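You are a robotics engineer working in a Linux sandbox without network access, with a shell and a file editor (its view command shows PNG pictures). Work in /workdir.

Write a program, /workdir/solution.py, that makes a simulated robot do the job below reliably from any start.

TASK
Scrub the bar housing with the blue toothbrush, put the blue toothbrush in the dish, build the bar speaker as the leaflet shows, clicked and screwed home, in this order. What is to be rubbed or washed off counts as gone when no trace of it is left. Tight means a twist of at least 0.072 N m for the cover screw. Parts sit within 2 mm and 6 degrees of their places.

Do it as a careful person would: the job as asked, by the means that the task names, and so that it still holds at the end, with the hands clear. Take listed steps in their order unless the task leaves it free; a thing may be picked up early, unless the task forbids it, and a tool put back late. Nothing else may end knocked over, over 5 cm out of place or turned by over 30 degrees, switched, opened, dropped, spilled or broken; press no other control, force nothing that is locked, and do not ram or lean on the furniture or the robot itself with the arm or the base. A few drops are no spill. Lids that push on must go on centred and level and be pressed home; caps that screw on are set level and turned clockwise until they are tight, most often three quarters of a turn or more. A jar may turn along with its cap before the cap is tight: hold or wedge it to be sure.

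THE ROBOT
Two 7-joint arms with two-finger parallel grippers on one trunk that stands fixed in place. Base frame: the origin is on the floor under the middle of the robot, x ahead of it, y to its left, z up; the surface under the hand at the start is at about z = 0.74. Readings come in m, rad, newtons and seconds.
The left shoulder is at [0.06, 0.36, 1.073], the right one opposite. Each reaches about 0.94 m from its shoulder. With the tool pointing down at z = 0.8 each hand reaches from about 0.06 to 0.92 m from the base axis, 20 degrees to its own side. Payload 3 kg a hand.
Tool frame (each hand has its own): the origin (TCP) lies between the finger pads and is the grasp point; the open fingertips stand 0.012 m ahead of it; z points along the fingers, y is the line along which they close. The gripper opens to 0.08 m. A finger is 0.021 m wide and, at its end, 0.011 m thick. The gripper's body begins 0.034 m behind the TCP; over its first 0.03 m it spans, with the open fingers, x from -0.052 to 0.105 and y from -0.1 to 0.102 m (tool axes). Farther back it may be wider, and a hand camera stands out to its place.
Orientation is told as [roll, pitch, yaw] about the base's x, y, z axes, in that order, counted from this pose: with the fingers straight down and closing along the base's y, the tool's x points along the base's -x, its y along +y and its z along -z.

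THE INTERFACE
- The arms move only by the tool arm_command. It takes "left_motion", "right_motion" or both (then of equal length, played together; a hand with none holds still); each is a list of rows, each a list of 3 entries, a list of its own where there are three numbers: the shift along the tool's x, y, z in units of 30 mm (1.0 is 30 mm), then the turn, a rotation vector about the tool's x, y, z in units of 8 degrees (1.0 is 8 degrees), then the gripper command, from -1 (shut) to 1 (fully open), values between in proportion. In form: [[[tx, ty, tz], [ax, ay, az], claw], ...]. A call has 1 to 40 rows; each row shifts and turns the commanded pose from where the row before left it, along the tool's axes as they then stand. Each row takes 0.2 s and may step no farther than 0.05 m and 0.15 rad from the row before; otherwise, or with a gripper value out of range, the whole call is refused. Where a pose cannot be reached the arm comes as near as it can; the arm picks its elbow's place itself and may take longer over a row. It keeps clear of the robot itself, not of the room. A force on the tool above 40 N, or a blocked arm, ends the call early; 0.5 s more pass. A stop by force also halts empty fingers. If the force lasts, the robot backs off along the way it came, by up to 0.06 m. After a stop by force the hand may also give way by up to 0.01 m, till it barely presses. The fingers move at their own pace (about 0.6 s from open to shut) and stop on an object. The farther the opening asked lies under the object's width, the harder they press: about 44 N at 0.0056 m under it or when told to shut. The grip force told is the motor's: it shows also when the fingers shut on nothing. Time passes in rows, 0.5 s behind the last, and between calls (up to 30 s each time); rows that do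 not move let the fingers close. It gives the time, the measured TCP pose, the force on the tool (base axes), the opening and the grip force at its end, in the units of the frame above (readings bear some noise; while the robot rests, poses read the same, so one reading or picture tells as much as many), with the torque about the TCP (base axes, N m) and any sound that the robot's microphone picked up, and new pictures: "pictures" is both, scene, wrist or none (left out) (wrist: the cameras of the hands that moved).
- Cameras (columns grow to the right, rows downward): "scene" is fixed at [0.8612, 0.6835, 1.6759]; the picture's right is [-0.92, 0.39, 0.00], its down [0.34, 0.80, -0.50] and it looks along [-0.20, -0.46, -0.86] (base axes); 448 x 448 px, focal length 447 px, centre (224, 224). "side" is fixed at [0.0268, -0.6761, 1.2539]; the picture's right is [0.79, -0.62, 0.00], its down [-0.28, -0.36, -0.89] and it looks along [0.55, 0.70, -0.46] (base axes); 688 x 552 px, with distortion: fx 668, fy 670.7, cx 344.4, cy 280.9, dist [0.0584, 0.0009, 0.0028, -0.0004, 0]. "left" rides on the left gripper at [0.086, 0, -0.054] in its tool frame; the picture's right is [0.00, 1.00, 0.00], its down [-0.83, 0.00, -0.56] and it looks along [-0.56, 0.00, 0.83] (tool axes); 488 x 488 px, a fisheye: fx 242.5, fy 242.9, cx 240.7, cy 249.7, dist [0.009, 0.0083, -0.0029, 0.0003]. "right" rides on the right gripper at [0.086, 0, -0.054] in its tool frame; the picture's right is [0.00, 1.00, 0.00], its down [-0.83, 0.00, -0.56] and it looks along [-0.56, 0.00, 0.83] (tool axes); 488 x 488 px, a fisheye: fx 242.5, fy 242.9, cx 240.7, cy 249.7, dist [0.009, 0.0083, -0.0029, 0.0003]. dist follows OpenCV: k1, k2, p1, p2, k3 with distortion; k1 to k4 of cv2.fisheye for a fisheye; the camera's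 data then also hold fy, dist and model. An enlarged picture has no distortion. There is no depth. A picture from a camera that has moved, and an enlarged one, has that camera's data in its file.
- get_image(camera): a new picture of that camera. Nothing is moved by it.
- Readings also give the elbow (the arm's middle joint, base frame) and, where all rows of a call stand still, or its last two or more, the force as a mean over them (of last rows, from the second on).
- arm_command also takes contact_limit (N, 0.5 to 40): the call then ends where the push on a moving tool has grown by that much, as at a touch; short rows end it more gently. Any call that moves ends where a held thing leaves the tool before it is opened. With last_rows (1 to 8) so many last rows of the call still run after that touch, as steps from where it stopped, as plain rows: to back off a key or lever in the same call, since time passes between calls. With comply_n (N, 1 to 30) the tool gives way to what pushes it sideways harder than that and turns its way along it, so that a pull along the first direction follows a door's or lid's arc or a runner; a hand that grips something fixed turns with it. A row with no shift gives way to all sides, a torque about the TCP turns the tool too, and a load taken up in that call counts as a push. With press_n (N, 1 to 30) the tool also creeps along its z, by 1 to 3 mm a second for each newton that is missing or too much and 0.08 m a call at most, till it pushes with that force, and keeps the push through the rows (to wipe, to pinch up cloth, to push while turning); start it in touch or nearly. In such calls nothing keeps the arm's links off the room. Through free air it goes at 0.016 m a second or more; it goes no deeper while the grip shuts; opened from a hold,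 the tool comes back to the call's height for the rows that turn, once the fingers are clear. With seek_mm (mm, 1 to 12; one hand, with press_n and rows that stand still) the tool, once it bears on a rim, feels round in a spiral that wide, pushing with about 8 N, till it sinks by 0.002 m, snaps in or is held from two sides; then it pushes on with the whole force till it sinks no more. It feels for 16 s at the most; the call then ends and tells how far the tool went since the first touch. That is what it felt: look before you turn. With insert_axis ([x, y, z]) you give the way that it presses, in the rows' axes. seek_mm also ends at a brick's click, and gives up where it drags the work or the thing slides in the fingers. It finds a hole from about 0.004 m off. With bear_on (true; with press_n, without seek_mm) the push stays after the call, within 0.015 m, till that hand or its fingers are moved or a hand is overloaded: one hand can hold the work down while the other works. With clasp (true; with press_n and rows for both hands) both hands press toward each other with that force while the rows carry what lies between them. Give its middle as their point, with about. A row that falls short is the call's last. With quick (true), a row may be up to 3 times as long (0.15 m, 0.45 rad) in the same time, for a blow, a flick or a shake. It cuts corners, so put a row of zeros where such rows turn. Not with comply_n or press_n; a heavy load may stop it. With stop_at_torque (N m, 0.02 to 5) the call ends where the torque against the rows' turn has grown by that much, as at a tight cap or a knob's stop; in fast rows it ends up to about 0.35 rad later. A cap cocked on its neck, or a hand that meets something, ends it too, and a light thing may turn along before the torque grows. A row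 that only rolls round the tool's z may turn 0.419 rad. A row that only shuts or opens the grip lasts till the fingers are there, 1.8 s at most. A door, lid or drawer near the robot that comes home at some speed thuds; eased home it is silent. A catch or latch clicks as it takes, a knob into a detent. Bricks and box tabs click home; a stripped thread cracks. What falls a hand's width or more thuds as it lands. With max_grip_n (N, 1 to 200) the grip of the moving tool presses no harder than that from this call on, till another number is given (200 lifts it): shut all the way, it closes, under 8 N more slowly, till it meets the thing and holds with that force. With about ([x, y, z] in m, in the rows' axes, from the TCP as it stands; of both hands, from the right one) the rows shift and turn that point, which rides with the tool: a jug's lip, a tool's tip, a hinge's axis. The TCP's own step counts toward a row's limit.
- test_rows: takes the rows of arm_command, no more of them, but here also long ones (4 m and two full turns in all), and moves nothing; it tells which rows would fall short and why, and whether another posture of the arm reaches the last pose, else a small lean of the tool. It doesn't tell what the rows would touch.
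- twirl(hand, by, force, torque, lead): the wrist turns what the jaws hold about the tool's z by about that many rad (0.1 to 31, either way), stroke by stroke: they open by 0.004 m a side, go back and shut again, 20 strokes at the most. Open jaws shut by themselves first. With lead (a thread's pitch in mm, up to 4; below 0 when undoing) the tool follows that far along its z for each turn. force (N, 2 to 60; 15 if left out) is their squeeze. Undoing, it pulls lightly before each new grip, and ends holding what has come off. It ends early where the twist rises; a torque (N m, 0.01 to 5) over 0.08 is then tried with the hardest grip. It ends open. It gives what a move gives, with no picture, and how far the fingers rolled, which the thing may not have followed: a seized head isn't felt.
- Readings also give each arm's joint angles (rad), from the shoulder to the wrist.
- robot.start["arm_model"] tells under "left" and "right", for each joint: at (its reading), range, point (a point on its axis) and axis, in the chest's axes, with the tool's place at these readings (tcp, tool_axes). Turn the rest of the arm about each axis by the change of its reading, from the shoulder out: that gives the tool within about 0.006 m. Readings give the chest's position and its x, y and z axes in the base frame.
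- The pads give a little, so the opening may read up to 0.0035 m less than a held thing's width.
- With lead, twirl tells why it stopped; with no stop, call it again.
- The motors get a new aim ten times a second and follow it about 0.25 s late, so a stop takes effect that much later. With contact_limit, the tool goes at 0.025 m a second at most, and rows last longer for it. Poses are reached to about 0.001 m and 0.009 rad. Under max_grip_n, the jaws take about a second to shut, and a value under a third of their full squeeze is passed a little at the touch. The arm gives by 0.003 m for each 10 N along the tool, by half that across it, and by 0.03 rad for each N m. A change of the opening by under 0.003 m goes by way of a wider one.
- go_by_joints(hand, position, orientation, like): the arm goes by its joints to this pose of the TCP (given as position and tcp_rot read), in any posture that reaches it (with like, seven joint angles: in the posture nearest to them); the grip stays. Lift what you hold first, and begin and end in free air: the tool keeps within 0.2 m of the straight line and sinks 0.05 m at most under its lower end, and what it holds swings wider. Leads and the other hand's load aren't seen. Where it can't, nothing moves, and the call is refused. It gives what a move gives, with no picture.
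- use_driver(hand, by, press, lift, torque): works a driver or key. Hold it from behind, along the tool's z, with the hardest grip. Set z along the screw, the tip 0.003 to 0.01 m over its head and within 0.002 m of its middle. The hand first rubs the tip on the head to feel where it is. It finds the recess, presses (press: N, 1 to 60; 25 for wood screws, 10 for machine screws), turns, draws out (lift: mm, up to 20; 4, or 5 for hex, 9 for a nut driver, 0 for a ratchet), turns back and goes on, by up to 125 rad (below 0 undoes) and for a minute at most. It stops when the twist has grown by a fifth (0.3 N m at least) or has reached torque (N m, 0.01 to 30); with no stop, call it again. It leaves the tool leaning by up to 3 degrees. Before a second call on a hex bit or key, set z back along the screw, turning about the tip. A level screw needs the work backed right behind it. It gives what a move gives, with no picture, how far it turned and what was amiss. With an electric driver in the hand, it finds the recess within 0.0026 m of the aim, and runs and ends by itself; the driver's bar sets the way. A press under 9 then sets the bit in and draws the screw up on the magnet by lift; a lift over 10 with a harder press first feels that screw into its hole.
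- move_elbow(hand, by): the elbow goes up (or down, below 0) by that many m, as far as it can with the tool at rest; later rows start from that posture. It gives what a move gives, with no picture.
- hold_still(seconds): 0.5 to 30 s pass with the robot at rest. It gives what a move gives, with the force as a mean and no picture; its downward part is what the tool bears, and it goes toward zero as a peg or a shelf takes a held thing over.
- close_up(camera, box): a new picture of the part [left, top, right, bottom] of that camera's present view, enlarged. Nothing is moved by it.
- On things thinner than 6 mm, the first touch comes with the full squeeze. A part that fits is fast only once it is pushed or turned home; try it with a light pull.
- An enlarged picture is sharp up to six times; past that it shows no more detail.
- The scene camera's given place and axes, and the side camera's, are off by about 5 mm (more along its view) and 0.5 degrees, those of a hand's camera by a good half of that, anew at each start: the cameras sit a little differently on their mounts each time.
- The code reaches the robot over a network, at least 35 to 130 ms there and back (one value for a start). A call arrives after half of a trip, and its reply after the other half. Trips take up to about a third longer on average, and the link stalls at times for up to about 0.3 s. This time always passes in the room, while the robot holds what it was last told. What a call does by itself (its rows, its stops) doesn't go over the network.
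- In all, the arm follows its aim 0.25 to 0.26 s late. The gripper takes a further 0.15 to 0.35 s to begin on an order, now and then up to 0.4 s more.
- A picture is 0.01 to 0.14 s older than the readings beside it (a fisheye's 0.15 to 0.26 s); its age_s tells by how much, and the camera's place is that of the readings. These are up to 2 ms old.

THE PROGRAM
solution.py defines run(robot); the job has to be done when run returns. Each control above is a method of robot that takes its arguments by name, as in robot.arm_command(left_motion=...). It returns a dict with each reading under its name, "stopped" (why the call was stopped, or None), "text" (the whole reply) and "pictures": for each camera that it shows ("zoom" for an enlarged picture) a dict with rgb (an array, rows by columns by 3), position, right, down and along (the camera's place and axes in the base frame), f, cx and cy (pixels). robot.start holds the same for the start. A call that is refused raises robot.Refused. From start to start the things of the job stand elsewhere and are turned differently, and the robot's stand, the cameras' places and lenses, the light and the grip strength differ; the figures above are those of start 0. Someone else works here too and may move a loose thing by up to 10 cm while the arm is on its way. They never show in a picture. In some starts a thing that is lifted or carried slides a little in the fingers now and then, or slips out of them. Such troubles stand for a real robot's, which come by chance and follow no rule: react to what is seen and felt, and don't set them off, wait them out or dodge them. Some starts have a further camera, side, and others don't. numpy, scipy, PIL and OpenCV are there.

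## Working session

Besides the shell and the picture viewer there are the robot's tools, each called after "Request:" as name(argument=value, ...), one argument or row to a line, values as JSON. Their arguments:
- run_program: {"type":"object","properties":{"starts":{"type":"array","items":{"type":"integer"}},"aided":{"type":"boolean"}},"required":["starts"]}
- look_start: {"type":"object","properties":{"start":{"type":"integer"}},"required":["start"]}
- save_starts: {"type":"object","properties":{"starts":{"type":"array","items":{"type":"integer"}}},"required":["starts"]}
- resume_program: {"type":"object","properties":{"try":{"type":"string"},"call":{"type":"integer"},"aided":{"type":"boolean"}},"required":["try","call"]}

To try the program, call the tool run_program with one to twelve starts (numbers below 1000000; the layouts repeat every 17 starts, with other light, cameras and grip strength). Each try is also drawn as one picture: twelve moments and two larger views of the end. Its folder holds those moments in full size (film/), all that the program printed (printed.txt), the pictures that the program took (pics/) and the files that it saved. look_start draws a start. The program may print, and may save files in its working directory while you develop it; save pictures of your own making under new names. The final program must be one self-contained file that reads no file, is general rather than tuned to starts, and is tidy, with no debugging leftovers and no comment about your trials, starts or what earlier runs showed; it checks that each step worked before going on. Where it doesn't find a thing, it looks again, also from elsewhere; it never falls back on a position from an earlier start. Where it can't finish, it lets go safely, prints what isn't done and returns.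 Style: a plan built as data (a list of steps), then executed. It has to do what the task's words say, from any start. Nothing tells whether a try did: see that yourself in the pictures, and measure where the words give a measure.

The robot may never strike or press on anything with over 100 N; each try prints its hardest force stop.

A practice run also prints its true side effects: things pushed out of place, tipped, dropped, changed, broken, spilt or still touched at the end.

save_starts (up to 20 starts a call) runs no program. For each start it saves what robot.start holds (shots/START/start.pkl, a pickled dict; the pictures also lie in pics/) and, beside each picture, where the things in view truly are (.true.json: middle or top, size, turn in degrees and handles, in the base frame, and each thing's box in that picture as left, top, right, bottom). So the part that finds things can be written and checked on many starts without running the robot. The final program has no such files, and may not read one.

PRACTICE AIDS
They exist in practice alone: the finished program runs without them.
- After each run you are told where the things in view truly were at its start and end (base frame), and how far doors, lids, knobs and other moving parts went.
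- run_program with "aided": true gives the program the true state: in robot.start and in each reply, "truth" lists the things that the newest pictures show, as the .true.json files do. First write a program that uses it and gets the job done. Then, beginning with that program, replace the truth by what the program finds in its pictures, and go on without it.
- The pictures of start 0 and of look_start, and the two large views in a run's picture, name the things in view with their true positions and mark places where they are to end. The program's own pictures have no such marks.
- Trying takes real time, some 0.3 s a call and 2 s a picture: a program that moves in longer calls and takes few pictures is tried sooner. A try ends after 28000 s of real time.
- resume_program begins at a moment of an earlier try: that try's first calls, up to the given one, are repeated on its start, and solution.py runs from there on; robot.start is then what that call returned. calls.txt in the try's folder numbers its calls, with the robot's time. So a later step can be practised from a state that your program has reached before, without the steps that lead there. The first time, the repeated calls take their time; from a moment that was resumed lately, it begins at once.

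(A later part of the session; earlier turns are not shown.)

```bash
cd /workdir; for r in runs/047_start17 runs/047_start18 runs/047_start21 runs/050_start17 runs/050_start24 runs/050_start27; do echo "== $r"; grep -n "STEP [1234] " $r/log.txt | tr '\n' ' '; echo; awk '/STEP 1 /{f=1} /STEP 3 /{f=0} f' $r/log.txt | grep -B1 "l 3[0-9] press=\|r 3[0-9] press=\|SETBACK\|  dirt" | grep -v "^--" | awk '/press=/{print prev" -> "$0; next} /SETB|dirt/{print} {prev=$0}' | sed -E 's/ +/ /g; s/\. arm//g; s/q[0-9,-]+//g; s/F \[[^]]*\]//g' | cut -c1-150 | head -22; done; awk '/STEP 1 /{f=1} f' runs/054_start15/log.txt | head -24 | cut -c1-160
```

```text
== runs/047_start17
78:  61  138  367 STEP 1 scrub the housing 
 61 138 371 dirt 1331 [-29. -72. 12.7] [ 27. -36. 12.7]
 79 204 442  l 7 conta=2 [415. 17.6 98.1] [ 5.7 25.5 -1.2]  o12.3 TOUCH -> 80 212 456  l 36 press=2 [414.6 17.7 93.1] [ 5.6 25.3 -1.4]  o12.0 
 88 222 472  l 7 conta=2 [415.4 17.8 97.7] [ 3.3 28.4 -0.3]  o12.0 TOUCH -> 89 230 486  l 36 press=2 [415.6 18. 94.8] [ 3.3 28.4 -0.3]  o12.0 
 97 240 502  l 7 conta=2 [435.1 17.3 97.7] [ 3.1 30.4 -0.3]  o12.0 TOUCH -> 98 247 515  l 36 press=2 [434.8 17.7 96. ] [ 3. 30. -0.4]  o12.0 
 106 257 533  l 7 conta=2 [434.7 19.3 97.6] [ 3.4 31.1 -0.1]  o12.0 TOUCH -> 107 265 546  l 36 press=2 [434.2 18.8 96.4] [ 3.1 31. -0.3]  o12.0 
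 115 275 563  l 6 conta=2 [453.6 18.3 98.1] [ 2.7 32.4 0.1]  o12.0 TOUCH -> 116 283 575  l 36 press=2 [453.5 18.8 96.7] [ 3.1 32.6 -0.2]  o12.0 
 124 292 593  l 7 conta=2 [452.7 18.3 96.5] [-0.1 32.7 0.2]  o12.0 TOUCH -> 125 300 606  l 36 press=2 [452.7 18.3 94.6] [-0.3 33. 0. ]  o12.0 
 132 308 622 dirt 469 [-14. -73. 12.7] [ 14. -52. 12.7]
 139 318 637  l 6 conta=2 [415.9 17.2 97. ] [ 0.1 34.6 0.2]  o12.0 TOUCH -> 140 326 649  l 36 press=2 [415.2 17.5 91.5] [-0.2 34.7 0. ]  o12.0 
 148 336 665  l 7 conta=2 [415.3 18.6 96.4] [-0.7 37.8 0.1]  o12.0 TOUCH -> 149 344 677  l 36 press=2 [414.4 19. 92.4] [-0.4 37.9 0.2]  o12.0 
 157 353 691  l 6 conta=2 [434.1 19. 95.6] [-0.6 40.3 0.2]  o12.0 TOUCH -> 158 361 704  l 36 press=2 [433.6 18.5 93.4] [-0.6 40.1 0.2]  o12.0 
 166 371 720  l 7 conta=2 [433.8 18.5 96.1] [-0.7 41.9 0.1]  o12.0 TOUCH -> 167 379 733  l 36 press=2 [432.9 18.7 94.2] [-0.8 41.7 0. ]  o12.0 
 175 388 749  l 7 conta=2 [452.6 20. 95.7] [-1.1 42.8 -0.6]  o12.0 TOUCH -> 176 396 763  l 36 press=2 [452.2 19.5 93.6] [-1.1 42.6 -0.7]  o12.0 
 184 406 780  l 6 conta=2 [452.7 18.6 96.4] [-1. 44.4 -0.1]  o12.0 TOUCH -> 185 414 793  l 36 press=2 [452.7 18.3 95.4] [-0.7 44.6 0.1]  o12.0 
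 192 422 808 dirt 449 [-14. -73. 12.7] [ 14. -52. 12.7]
 199 431 823  l 6 conta=2 [416.9 19. 96. ] [-0.7 45.3 0.1]  o12.0 TOUCH -> 200 439 835  l 36 press=2 [416.4 19.4 94.9] [-1.1 45.2 -0.2]  o12.0 
 208 449 851  l 6 conta=2 [415.2 18.2 96.6] [-1.2 46.4 -0.3]  o12.0 TOUCH -> 209 457 864  l 36 press=2 [414.9 18.8 95.8] [-1.1 46.5 -0.2]  o12.0 
 217 466 880  l 7 conta=2 [433.2 18.5 95.9] [-0.5 46.6 0.2]  o12.0 TOUCH -> 218 474 893  l 36 press=2 [432.6 18.4 93.7] [-0.6 46.4 0.1]  o12.0 
 226 484 908  l 7 conta=2 [433.7 19.6 96.1] [-1.1 48. -0.8]  o12.0 TOUCH -> 227 492 921  l 36 press=2 [433.1 19.3 95.2] [-1.1 48. -0.9]  o12.0 
 235 501 936  l 7 conta=2 [452.9 20. 96.3] [-1.3 48.6 -0.5]  o12.0 TOUCH -> 236 509 947  l 36 press=2 [452.6 20.2 95.3] [-0.9 48.7 -0.1]  o12.0 
 244 519 961  l 6 conta=2 [452.2 18.7 96.3] [-1.1 49.2 -0.3]  o12.0 TOUCH -> 245 527 977  l 36 press=2 [452.3 18.8 94.5] [-1. 48.9 -0.3]  o12.1 
 252 535 990 dirt 436 [-14. -73. 12.7] [ 13. -52. 12.7]
== runs/047_start18
78:  61  130  382 STEP 1 scrub the housing 294: 258  519  993 STEP 2 put the toothbrush in the dish 312: 275  563 1054 STEP 3 fit the battery 344: 304  611 1117 STEP 4 fit the gasket 
 61 130 384 dirt 1333 [-28. -72. 12.7] [ 28. -35. 12.7]
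 79 190 445  l 7 conta=2 [314.3 19.6 94.1] [ 0. 32.9 -0.1]  o11.6 TOUCH -> 80 198 458  l 36 press=2 [313.5 20. 92.3] [ 0. 33.1 -0.2]  o11.6 
 88 208 475  l 6 conta=2 [314.7 18.9 94.3] [-0.5 34.5 -0.1]  o11.6 TOUCH -> 89 215 489  l 36 press=2 [314.4 19.4 92.1] [-0.4 34.9 0. ]  o11.6 
 97 225 505  l 7 conta=2 [334. 19.3 94.7] [-0.4 36.6 -0.1]  o11.6 TOUCH -> 98 233 519  l 36 press=2 [334. 18.6 92.3] [-0.4 36.4 -0.2]  o11.6 
 106 242 535  l 6 conta=2 [333.4 19.6 95.2] [-0.4 38.1 -0.1]  o11.6 TOUCH -> 107 250 549  l 36 press=2 [333. 20.4 93.5] [-0.3 38.2 0. ]  o11.6 
 115 259 566  l 7 conta=2 [352.6 18.8 95.5] [-0.6 39.6 -0.1]  o11.6 TOUCH -> 116 267 577  l 36 press=2 [351.3 18.6 94.2] [-0.6 39.4 -0.2]  o11.7 
 124 276 593  l 6 conta=2 [353. 20.3 95.3] [-1.2 40.2 -0.3]  o11.6 TOUCH -> 125 284 607  l 36 press=2 [353.1 19.7 94.8] [-1.2 40.4 -0.2]  o11.7 
 132 292 624 dirt 455 [-14. -73. 12.7] [ 14. -52. 12.7]
 139 301 639  l 6 conta=2 [315.8 19.4 95.5] [-1. 40.8 -0.3]  o11.7 TOUCH -> 140 309 650  l 36 press=2 [315.1 19.5 94.5] [-0.9 40.6 -0.2]  o11.7 
 148 318 665  l 6 conta=2 [315. 19.6 95.9] [-0.9 41.6 -0.1]  o11.7 TOUCH -> 149 326 676  l 36 press=2 [314.9 18.6 95.3] [-0.9 41.6 -0.2]  o11.7 
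 157 335 692  l 6 conta=2 [333.1 18.6 95.1] [-1.4 41.3 -0.1]  o11.7 TOUCH -> 158 343 705  l 36 press=2 [332.6 18.2 95. ] [-1.3 41.8 0. ]  o11.7 
 166 352 721  l 6 conta=2 [334.9 19.8 95.2] [-1.3 41.9 -0.5]  o11.7 TOUCH -> 167 360 734  l 36 press=2 [334. 19.9 94.3] [-1.3 41.8 -0.5]  o11.7 
 175 369 750  l 6 conta=2 [353.7 18.8 96.3] [-1.5 43. -0.2]  o11.7 TOUCH -> 176 377 763  l 36 press=2 [353.9 18.8 95.1] [-1.6 42.9 -0.3]  o11.7 
 184 386 781  l 7 conta=2 [353.7 19.6 95.4] [-1.6 42.9 -0.7]  o11.7 TOUCH -> 185 394 793  l 36 press=2 [352.9 20.1 94.9] [-1.5 43. -0.6]  o11.7 
 192 402 808 dirt 439 [-14. -72. 12.7] [ 14. -52. 12.7]
 198 410 821 SETBACK the bristles do not find the floor
 205 418 835  l 6 conta=2 [314.9 18. 95.7] [-1.4 43.4 0.2]  o11.7 TOUCH -> 206 426 849  l 36 press=2 [314.6 18.2 95.2] [-1.4 43.3 0.1]  o11.7 
 214 435 863  l 6 conta=2 [315.2 19.7 96.2] [-1.8 43.8 -0.6]  o11.7 TOUCH -> 215 443 876  l 36 press=2 [315. 20.5 95.7] [-1.8 43.8 -0.6]  o11.7 
 223 452 891  l 7 conta=2 [333.7 17.4 96.1] [-1.3 44.1 0.2]  o11.7 TOUCH -> 224 460 904  l 36 press=2 [333.4 16.6 95.2] [-1.2 43.9 0.2]  o11.7 
 232 469 920  l 6 conta=2 [335. 19.2 96. ] [-1.7 44.4 -0.6]  o11.7 TOUCH -> 233 477 932  l 36 press=2 [334.6 19. 95.4] [-1.7 44.3 -0.6]  o11.7 
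 241 486 946  l 6 conta=2 [353.6 19.4 95.9] [-2.1 44.5 -0.9]  o11.7 TOUCH -> 242 494 955  l 36 press=2 [352.8 19.8 95.6] [-2.1 44.4 -0.9]  o11.7 
 250 503 971  l 7 conta=2 [354.9 18.6 96.7] [-1.4 45.3 0.1]  o11.7 TOUCH -> 251 511 980  l 36 press=2 [355. 19.7 95.9] [-1.3 45.2 0.2]  o11.7 
== runs/047_start21
78:  61  128  384 STEP 1 scrub the housing 
 61 128 386 dirt 1317 [-29. -72. 12.7] [ 27. -36. 12.7]
 79 188 448 SETBACK the bristles do not find the floor
 86 197 462  l 7 conta=2 [313.2 -31.3 100.5] [ 0.4 19.4 0.1]  o12.1 TOUCH -> 87 204 476  l 36 press=2 [312.6 -31.5 95.8] [ 0.4 19.3 0. ]  o12.1 
 95 214 494  l 6 conta=2 [312.3 -32.1 96.5] [-0.3 19.7 -0.2]  o12.1 TOUCH -> 96 222 507  l 36 press=2 [311.6 -32.2 92.8] [-0.3 19.5 -0.2]  o12.1 
 104 231 525  l 7 conta=2 [330.9 -31.8 96.6] [-0.2 22.1 -0.3]  o12.1 TOUCH -> 105 239 539  l 36 press=2 [330.6 -32. 92.1] [-0.2 22.1 -0.3]  o12.1 
 113 249 556  l 7 conta=2 [331.2 -31. 97.1] [-0.6 25.4 -0.5]  o12.1 TOUCH -> 114 256 568  l 36 press=2 [331.1 -31. 93.2] [-0.1 25.5 -0.3]  o12.1 
 121 265 585  l 7 conta=2 [351.2 -32.3 96.4] [-0.6 27.5 -0.6]  o12.1 TOUCH -> 122 273 597  l 36 press=2 [350.5 -31.9 90.4] [-0.7 27.4 -0.6]  o12.1 
 129 282 613  l 6 conta=2 [349.9 -32.7 92.6] [-0.5 28.7 -0.5]  o12.1 TOUCH -> 130 290 627  l 36 press=2 [349.9 -31.6 88.9] [-0.5 28.6 -0.5]  o12.1 
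 137 298 642 dirt 444 [-14. -72. 12.7] [ 14. -52. 12.7]
 144 307 658  l 7 conta=2 [312.4 -30.9 96.2] [-0.3 33.4 0. ]  o12.1 TOUCH -> 145 315 671  l 36 press=2 [311.6 -31.7 94.1] [-0.3 33.3 0. ]  o12.4 
 153 325 686  l 7 conta=2 [311.7 -31.7 96.2] [-0.4 34.8 -0.4]  o12.4 TOUCH -> 154 332 700  l 36 press=2 [312.5 -31.4 92.9] [-0.5 34.7 -0.5]  o12.4 
 162 342 717  l 6 conta=2 [330.6 -32.2 94.1] [-0.1 35.5 -0.3]  o12.4 TOUCH -> 163 350 731  l 36 press=2 [330.1 -32.9 89.4] [-0.2 35.2 -0.4]  o12.4 
 171 360 748  l 6 conta=2 [330.4 -32.1 91. ] [-0.5 36.3 -0.5]  o12.4 TOUCH -> 172 368 762  l 36 press=2 [328.8 -32.7 89. ] [-0.5 36.1 -0.5]  o12.4 
 180 378 781  l 7 conta=2 [351.4 -31.8 90.3] [-0.3 37. -0.9]  o12.4 TOUCH -> 181 386 794  l 36 press=2 [351.5 -32.2 85.1] [-0.3 36.8 -0.8]  o12.4 
 188 394 808 SETBACK the bristles do not find the floor
 194 402 820 SETBACK the bristles do not find the floor
 200 410 832 SETBACK the bristles do not find the floor
 206 417 845 SETBACK the bristles do not find the floor
 213 426 858  l 7 conta=2 [312.2 -32.3 97.6] [-0.7 45. -0.2]  o12.4 TOUCH -> 214 434 870  l 36 press=2 [311.5 -31.9 95.3] [-0.7 44.9 -0.2]  o12.4 
 222 443 886  l 7 conta=2 [310.7 -32. 95.3] [-0.7 45.1 0.3]  o12.4 TOUCH -> 223 451 899  l 36 press=2 [311. -32.2 91.3] [-0.4 45.4 0.1]  o12.4 
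 231 460 915  l 7 conta=2 [331.4 -31.2 93. ] [-0.9 46.4 0.3]  o12.4 TOUCH -> 232 468 927  l 36 press=2 [330.9 -31.1 87.9] [-0.9 46.4 0.3]  o12.4 
 240 478 941  l 7 conta=2 [330.7 -32.1 87.8] [ 0.4 46.4 1.3]  o12.4 TOUCH -> 241 486 951  l 36 press=2 [330.3 -32.1 84.8] [ 0. 46.4 1. ]  o12.4 
== runs/050_start17
79:  62  139  377 STEP 1 scrub the housing 217: 187  425  761 STEP 2 put the toothbrush in the dish 236: 205  472  822 STEP 3 fit the battery 268: 234  528  894 STEP 4 fit the gasket 
 62 139 380 dirt 1286 [-29. -72. 12.7] [ 27. -36. 12.7]
 80 206 439  l 13 conta=2 [415.2 11.4 97.8] [ 6.3 33.3 -0.2]  o12.3  TOUCH -> 81 213 451  l 36 press=2 [415. 11.5 90.8] [ 6.2 33.1 -0.3]  o12.0  
 89 224 471  l 14 conta=2 [415. 12.8 97.7] [ 3.1 37.8 0. ]  o12.0  TOUCH -> 90 232 484  l 36 press=2 [415.3 12.8 94.3] [ 3. 37.7 -0.1]  o12.0  
 98 242 500  l 14 conta=2 [415.7 22.5 96.7] [ 3.1 39.2 0.5]  o12.0  TOUCH -> 99 250 511  l 36 press=2 [415. 23.1 94.2] [ 3.2 39.1 0.5]  o12.0  
 107 261 527  l 13 conta=2 [416.5 23.8 95.4] [ 2.9 39.9 0.3]  o12.0  TOUCH -> 108 268 539  l 36 press=2 [416. 24.4 92.8] [ 2.9 39.9 0.3]  o12.0  
 116 279 555  l 13 conta=2 [434.7 13.3 94.4] [ 3.3 40.8 0.5]  o12.0  TOUCH -> 117 287 566  l 36 press=2 [433.9 12.9 92.4] [ 3.3 40.8 0.5]  o12.0  
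 125 298 582  l 13 conta=2 [434.1 13.4 93.8] [ 3.5 41.9 0.7]  o12.0  TOUCH -> 126 306 591  l 36 press=2 [433.2 12.8 91.7] [ 3.4 41.7 0.5]  o12.0  
 134 317 604  l 13 conta=2 [434.4 23.5 94.9] [ 4. 43.8 0.9]  o12.0  TOUCH -> 135 325 613  l 36 press=2 [434.5 23.2 93.2] [ 3.8 44. 0.7]  o12.0  
 143 335 626  l 14 conta=2 [434.9 24.4 93.8] [ 3.6 44.4 0.8]  o12.0  TOUCH -> 144 343 636  l 36 press=2 [433.7 24.2 91.8] [ 3.4 44.3 0.7]  o12.0  
 152 354 654  l 13 conta=2 [454.4 12.8 93.9] [ 4.4 45.7 1.5]  o12.0  TOUCH -> 153 362 666  l 36 press=2 [454.4 12. 91.6] [ 4.5 45.4 1.6]  o12.0  
 161 372 682  l 13 conta=2 [452.3 12.8 92.6] [ 0.2 46.1 0.8]  o12.0  TOUCH -> 162 380 693  l 36 press=2 [452. 12.4 90.8] [ 0.1 45.9 0.6]  o12.0  
 170 391 708  l 13 conta=2 [453.2 24.1 93.3] [ 0.7 47.8 0.6]  o12.0  TOUCH -> 171 399 720  l 36 press=2 [453.1 23.9 92.4] [ 0.6 47.8 0.6]  o12.0  
 179 409 736  l 13 conta=2 [454.6 23.8 94.2] [ 0.1 49. 0.2]  o12.0  TOUCH -> 180 417 747  l 36 press=2 [454.3 23.3 93.3] [ 0.5 49.2 0.5]  o12.0  
 187 425 761 dirt 0
== runs/050_start24
78:  61  134  365 STEP 1 scrub the housing 672: 671 1574 2230 STEP 2 put the toothbrush in the dish 1190:1281 3166 3832 STEP 3 fit the battery 1223:1311 3216 3886 STEP 4 fit the gasket 
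 61 134 369 dirt 1333 [-29. -72. 12.7] [ 28. -36. 12.7]
 80 197 426  l 13 conta=2 [414.4 12.3 98.8] [ 0.1 33.3 0.2]  o12.3  TOUCH -> 81 205 437  l 36 press=2 [414.7 12.4 89. ] [ 0.1 33.1 0.4]  o11.9  
 89 215 452  l 13 conta=2 [415.9 13.1 99.2] [-0.1 40. 0.1]  o11.9  TOUCH -> 90 222 466  l 36 press=2 [415.8 12.7 90.4] [-0.1 39.9 0.1]  o11.9  
 98 232 483  l 14 conta=2 [415.4 23.9 98.5] [-0.3 45.2 -0.1]  o11.9  TOUCH -> 99 240 495  l 36 press=2 [414.9 24.3 91.3] [-0.3 45.1 0. ]  o11.9  
 107 249 509  l 14 conta=2 [415.8 24.7 98.2] [-0.2 50. 0. ]  o11.9  TOUCH -> 108 257 521  l 36 press=2 [415.2 23.7 91.9] [-0.3 49.8 -0.1]  o12.0  
 116 268 537  l 13 conta=2 [434. 11.8 89. ] [ 0.2 47.9 1.3]  o12.0  TOUCH -> 117 275 549  l 36 press=2 [433.9 12.7 84.1] [-0.1 48. 1. ]  o12.0  
 125 286 564  l 13 conta=2 [435.6 13.8 90.3] [-0.3 51.7 0.4]  o12.0  TOUCH -> 126 294 576  l 36 press=2 [435.2 14.4 82.9] [-0.4 51.7 0.3]  o12.4  
 134 304 591  l 14 conta=2 [435.1 24.8 87.2] [ 0.4 54.4 0.9]  o12.4  TOUCH -> 135 312 600  l 36 press=2 [434.8 24.6 76. ] [ 0.4 54.4 1. ]  o12.4  
 143 323 614  l 13 conta=2 [435. 25.4 82.5] [-0.1 58.7 0.5]  o12.4  TOUCH -> 144 331 624  l 36 press=2 [435. 25.8 69.9] [-0.1 58.7 0.5]  o12.4  
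 152 342 640  l 13 conta=2 [454.4 13.4 80.9] [ 0.6 65.5 1.6]  o12.4  TOUCH -> 153 350 654  l 36 press=2 [453.9 13.8 70. ] [ 0.5 65.2 1.6]  o12.4  
 161 361 671  l 13 conta=2 [457.5 12.5 83.3] [-0.2 73.5 -0.2]  o12.4  TOUCH -> 162 369 683  l 36 press=2 [457. 12.7 82.8] [-0.7 73.2 -0.7]  o12.4  
 170 379 698  l 13 conta=2 [456.9 24.9 90.1] [-3.5 78. -4. ]  o12.4  TOUCH -> 171 387 711  l 36 press=2 [457. 25.4 89.8] [-3.1 77.8 -3.6]  o12.4  
 179 397 726  l 13 conta=2 [457.1 25.2 90.8] [ 0.5 78.5 0. ]  o12.4  TOUCH -> 180 404 738  l 36 press=2 [456.8 26.1 90.6] [-0.2 78.5 -0.5]  o12.4  
 182 407 742 SETBACK the left arm did not get through: out of reach
 189 417 756  l 14 conta=2 [417.7 14. 90.9] [-2.2 78.6 -2.3]  o12.4  TOUCH -> 190 424 768  l 36 press=2 [417.3 14.2 90.8] [-2.1 78.6 -2.1]  o12.4  
 198 434 783  l 13 conta=2 [418.9 14.2 90.5] [-2.1 78.5 -2.6]  o12.4  TOUCH -> 199 442 796  l 36 press=2 [418.3 15.1 90.5] [-2. 78.6 -2.5]  o12.4  
 207 452 811  l 14 conta=2 [419. 25.2 90.8] [-2.2 78.7 -2.8]  o12.4  TOUCH -> 208 459 824  l 36 press=2 [419.5 24.8 91.1] [-2.8 78.8 -3.3]  o12.4  
 216 469 840  l 14 conta=2 [419.3 25.6 90.9] [-3. 78.9 -3.5]  o12.4  TOUCH -> 217 477 853  l 36 press=2 [419.3 25.6 90.6] [-2.9 78.8 -3.4]  o12.4  
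 225 487 869  l 13 conta=2 [437.9 13.8 90.6] [-2.6 78.7 -2.7]  o12.4  TOUCH -> 226 495 882  l 36 press=2 [437.4 14.4 90.9] [-2.7 78.8 -2.8]  o12.4  
 234 505 898  l 14 conta=2 [438. 15.5 91.7] [-3.5 79.4 -4.1]  o12.4  TOUCH -> 235 513 911  l 36 press=2 [437.6 15.6 91.5] [-3.3 79.4 -3.8]  o12.0  
 243 522 926  l 14 conta=2 [437.3 24.7 90.5] [-2.2 78.6 -2.3]  o12.0  TOUCH -> 244 530 939  l 36 press=2 [438.2 24.3 90.3] [-2.2 78.7 -2.4]  o12.0  
 252 540 955  l 14 conta=2 [441.6 25.8 93.8] [-4.1 81.1 -4.2]  o11.9  TOUCH -> 253 548 969  l 36 press=2 [441.9 26.3 94.1] [-5.2 81.4 -4.8]  o11.9  
== runs/050_start27
79:  62  131  380 STEP 1 scrub the housing 219: 188  406  749 STEP 2 put the toothbrush in the dish 237: 205  448  806 STEP 3 fit the battery 323: 288  620 1062 STEP 4 fit the gasket 
 62 131 383 dirt 1293 [-28. -72. 12.7] [ 28. -36. 12.7]
 81 192 435  l 13 conta=2 [315.7 14.8 98. ] [ 0.1 32.9 0.2]  o11.8  TOUCH -> 82 200 447  l 36 press=2 [315.7 14.6 89.5] [ 0. 32.7 0.1]  o11.8  
 90 210 467  l 14 conta=2 [317.2 11.4 97.8] [-0.4 38.5 0.6]  o11.8  TOUCH -> 91 218 481  l 36 press=2 [316.6 11.5 93.9] [-0.4 38.3 0.6]  o11.8  
 99 228 496  l 13 conta=2 [318.9 24.9 98.3] [-0.9 41.5 -0.1]  o11.8  TOUCH -> 100 235 507  l 36 press=2 [318.7 25. 91.8] [-0.9 41.4 -0.2]  o11.8  
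 108 245 522  l 14 conta=2 [316.7 25.8 97. ] [-1.5 44.9 -0.7]  o11.8  TOUCH -> 109 253 533  l 36 press=2 [318. 25.4 92.5] [-1.3 45.2 -0.4]  o11.8  
 117 264 548  l 13 conta=2 [333.8 13.1 91.8] [-1.5 44.8 -0.6]  o11.8  TOUCH -> 118 271 559  l 36 press=2 [333.3 12.7 87.6] [-1.6 44.6 -0.6]  o11.8  
 126 282 574  l 14 conta=2 [336.1 13.4 92.4] [-2. 48.2 -1.4]  o11.8  TOUCH -> 127 290 584  l 36 press=2 [335. 13.9 88.3] [-2. 48.2 -1.3]  o11.8  
 135 300 598  l 14 conta=2 [336.4 22.7 90.7] [-2. 49.8 -0.8]  o11.8  TOUCH -> 136 308 607  l 36 press=2 [337.4 22.9 87.7] [-2. 49.6 -0.9]  o11.9  
 144 318 620  l 14 conta=2 [336.5 23.5 92.9] [-2.1 53. -1. ]  o11.9  TOUCH -> 145 326 629  l 36 press=2 [335.9 23.3 89.8] [-2.1 52.9 -1.1]  o11.9  
 153 336 645  l 13 conta=2 [355.7 12.7 91.4] [-1.9 54.3 -1.2]  o12.5  TOUCH -> 154 344 658  l 36 press=2 [354.8 12.6 87.7] [-1.9 54.3 -1.3]  o12.5  
 162 354 672  l 14 conta=2 [357.1 13.8 91.4] [-2.7 57. -1.5]  o12.5  TOUCH -> 163 361 683  l 36 press=2 [356.8 13.5 84.2] [-2.4 57.1 -1.2]  o12.6  
 171 372 699  l 14 conta=2 [355.6 24.4 86.7] [-3.2 58.9 -2.4]  o12.6  TOUCH -> 172 380 710  l 36 press=2 [355. 25. 77.6] [-3.2 58.8 -2.3]  o12.6  
 180 390 726  l 14 conta=2 [356.4 24.6 85.9] [-1.4 64. 0.2]  o12.6  TOUCH -> 181 398 737  l 36 press=2 [356.1 25. 75.3] [-1.4 64. 0.2]  o12.6  
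 188 406 749 dirt 0
  67  152  561 STEP 1 find the dirt
  67  152  567   dirt 1330 [-28.  -72.   12.7] [40.  86.  12.7]
  67  152  567 STEP 2 scrub the housing
  68  185  583    . arm l 10 [782.6  81.7 159.4] [   0.1   23.9 -119.7] F [-0.8  0.1 -0.6] o80.1 q21,53,8 
  70  187  587   pic v022 left
  70  187  588   search toothbrush | [809.9 129.3   9.5   0.1   0.   -0. ] e0.85 c0.94 q0.76 v022
  70  187  589   grasp toothbrush left [  0.   23.1  14.9   0.  -12.  -90. ] open 22 cost 4.1
  71  191  591    . arm l 1 [782.5  81.5 159.5] [   0.1   24.  -119.8] F [-0.5 -0.5  0.8] o22.4 q21,53,8 
  72  193  593    . arm l 7 [809.1 153.1  63.3] [ -0.1 -11.9 -90. ] F [ 0.   0.1 -0.3] o22.4 q1,63,20 
  74  195  596   pic v023 left
  74  195  597   fit toothbrush [809.9 129.3  10.1   0.4   0.   -0. ] d [-0.   0.   0.6  0.2  0.  -0. ] e0.81 c0.93 o0.93 n1410  v022 v023
  75  196  598    . arm l 1 [810.5 151.9  56. ] [  0.  -11.8 -90. ] F [-0.2  0.3  0. ] o22.4 q1,64,20 
  76  199  601    . arm l 7 conta=4 [809.8 151.9  25.8] [  0.  -11.8 -90.1] F [-0.4 -0.3  0.3] o22.4 q2,68,19 
  77  200  602    . arm l 1 [809.8 152.   25.8] [  0.  -11.8 -90. ] F [-0.5 -0.3  0.6] o12.2 q2,68,19 
  79  205  608    . arm l 16 [462.6 -87.5 126.7] [-0.1 24.9 -0.2] F [ 0.4 -0.5 -0.1] o12.2 q32,35,13 
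  80  206  609    . arm l 1 conta=6 [464.5 -86.3 124. ] [-0.2 24.9 -0.2] F [ 0.6  0.5 -0.7] o12.2 q32,35,13 
  82  207  613   pic v024 left
  82  207  613   fit toothbrush [473.3 -86.3  98.   36.7  -0.1  90. ] d [ 0.2  0.   0.   0.2 -0.2  0.2] e0.74 c0.70 o1.00 n510  v024
  83  209  615    . arm l 2 [464.4 -86.3 124.1] [-0.2 24.9 -0.2] F [-0.8 -0.4 -0.4] o12.2 q32,35,13 
  84  211  617    . arm l 5 conta=3 [463.9 -87.5 103.7] [-0.2 24.9 -0.3] F [ 0.1 -0.8 -0.4] o12.2 q32,37,13 
  85  212  619    . arm l 7 conta=2 [463.6 -86.3  96.2] [-0.2 24.9 -0.2] F [ 0.   0.1 -0.8] o12.2 q32,38,13 TOUCH
  86  220  627    . arm l 36 press=2 [463.9 -87.1  83.3] [-0.3 24.9 -0.3] F [-0.8 -0.7  1.2] o12.3 q32,39,13 
  87  221  629    . arm l 1 [464.  -86.5 102.8] [-0.2 25.1 -0.3] F [ 0.   0.1 -0.4] o12.3 q32,37,13 
  88  223  631    . arm l 6 [464.1 -87.4 126.6] [ 0.  32.  -0.2] F [ 0.6 -0.5 -0.7] o12.3 q30,39,14 
```

```bash
cd /workdir; grep -h "grip_force" runs/054_start15/calls.txt | head -3; head -c 600 runs/054_start15/calls.txt
```

```text
1 1.9 s hold_still
2 2.0 s close_up
3 3.6 s hold_still
4 3.7 s close_up
5 10.4 s arm_command
6 13.1 s arm_command
7 14.7 s hold_still
8 14.8 s close_up
9 18.8 s arm_command
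10 20.4 s hold_still
11 20.6 s close_up
12 23.2 s arm_command
13 24.8 s hold_still
14 24.9 s close_up
15 29.3 s arm_command
16 30.9 s hold_still
17 31.1 s close_up
18 35.6 s arm_command
19 37.2 s hold_still
20 37.4 s close_up
21 44.0 s arm_command
22 45.8 s hold_still
23 45.9 s close_up
24 47.2 s arm_command
25 48.5 s go_by_joints
26 54.5 s arm_command
27 58.6 s arm_command
28 60.3 s hold_still
29 60.4 s close_up
30 64.6 s 
```

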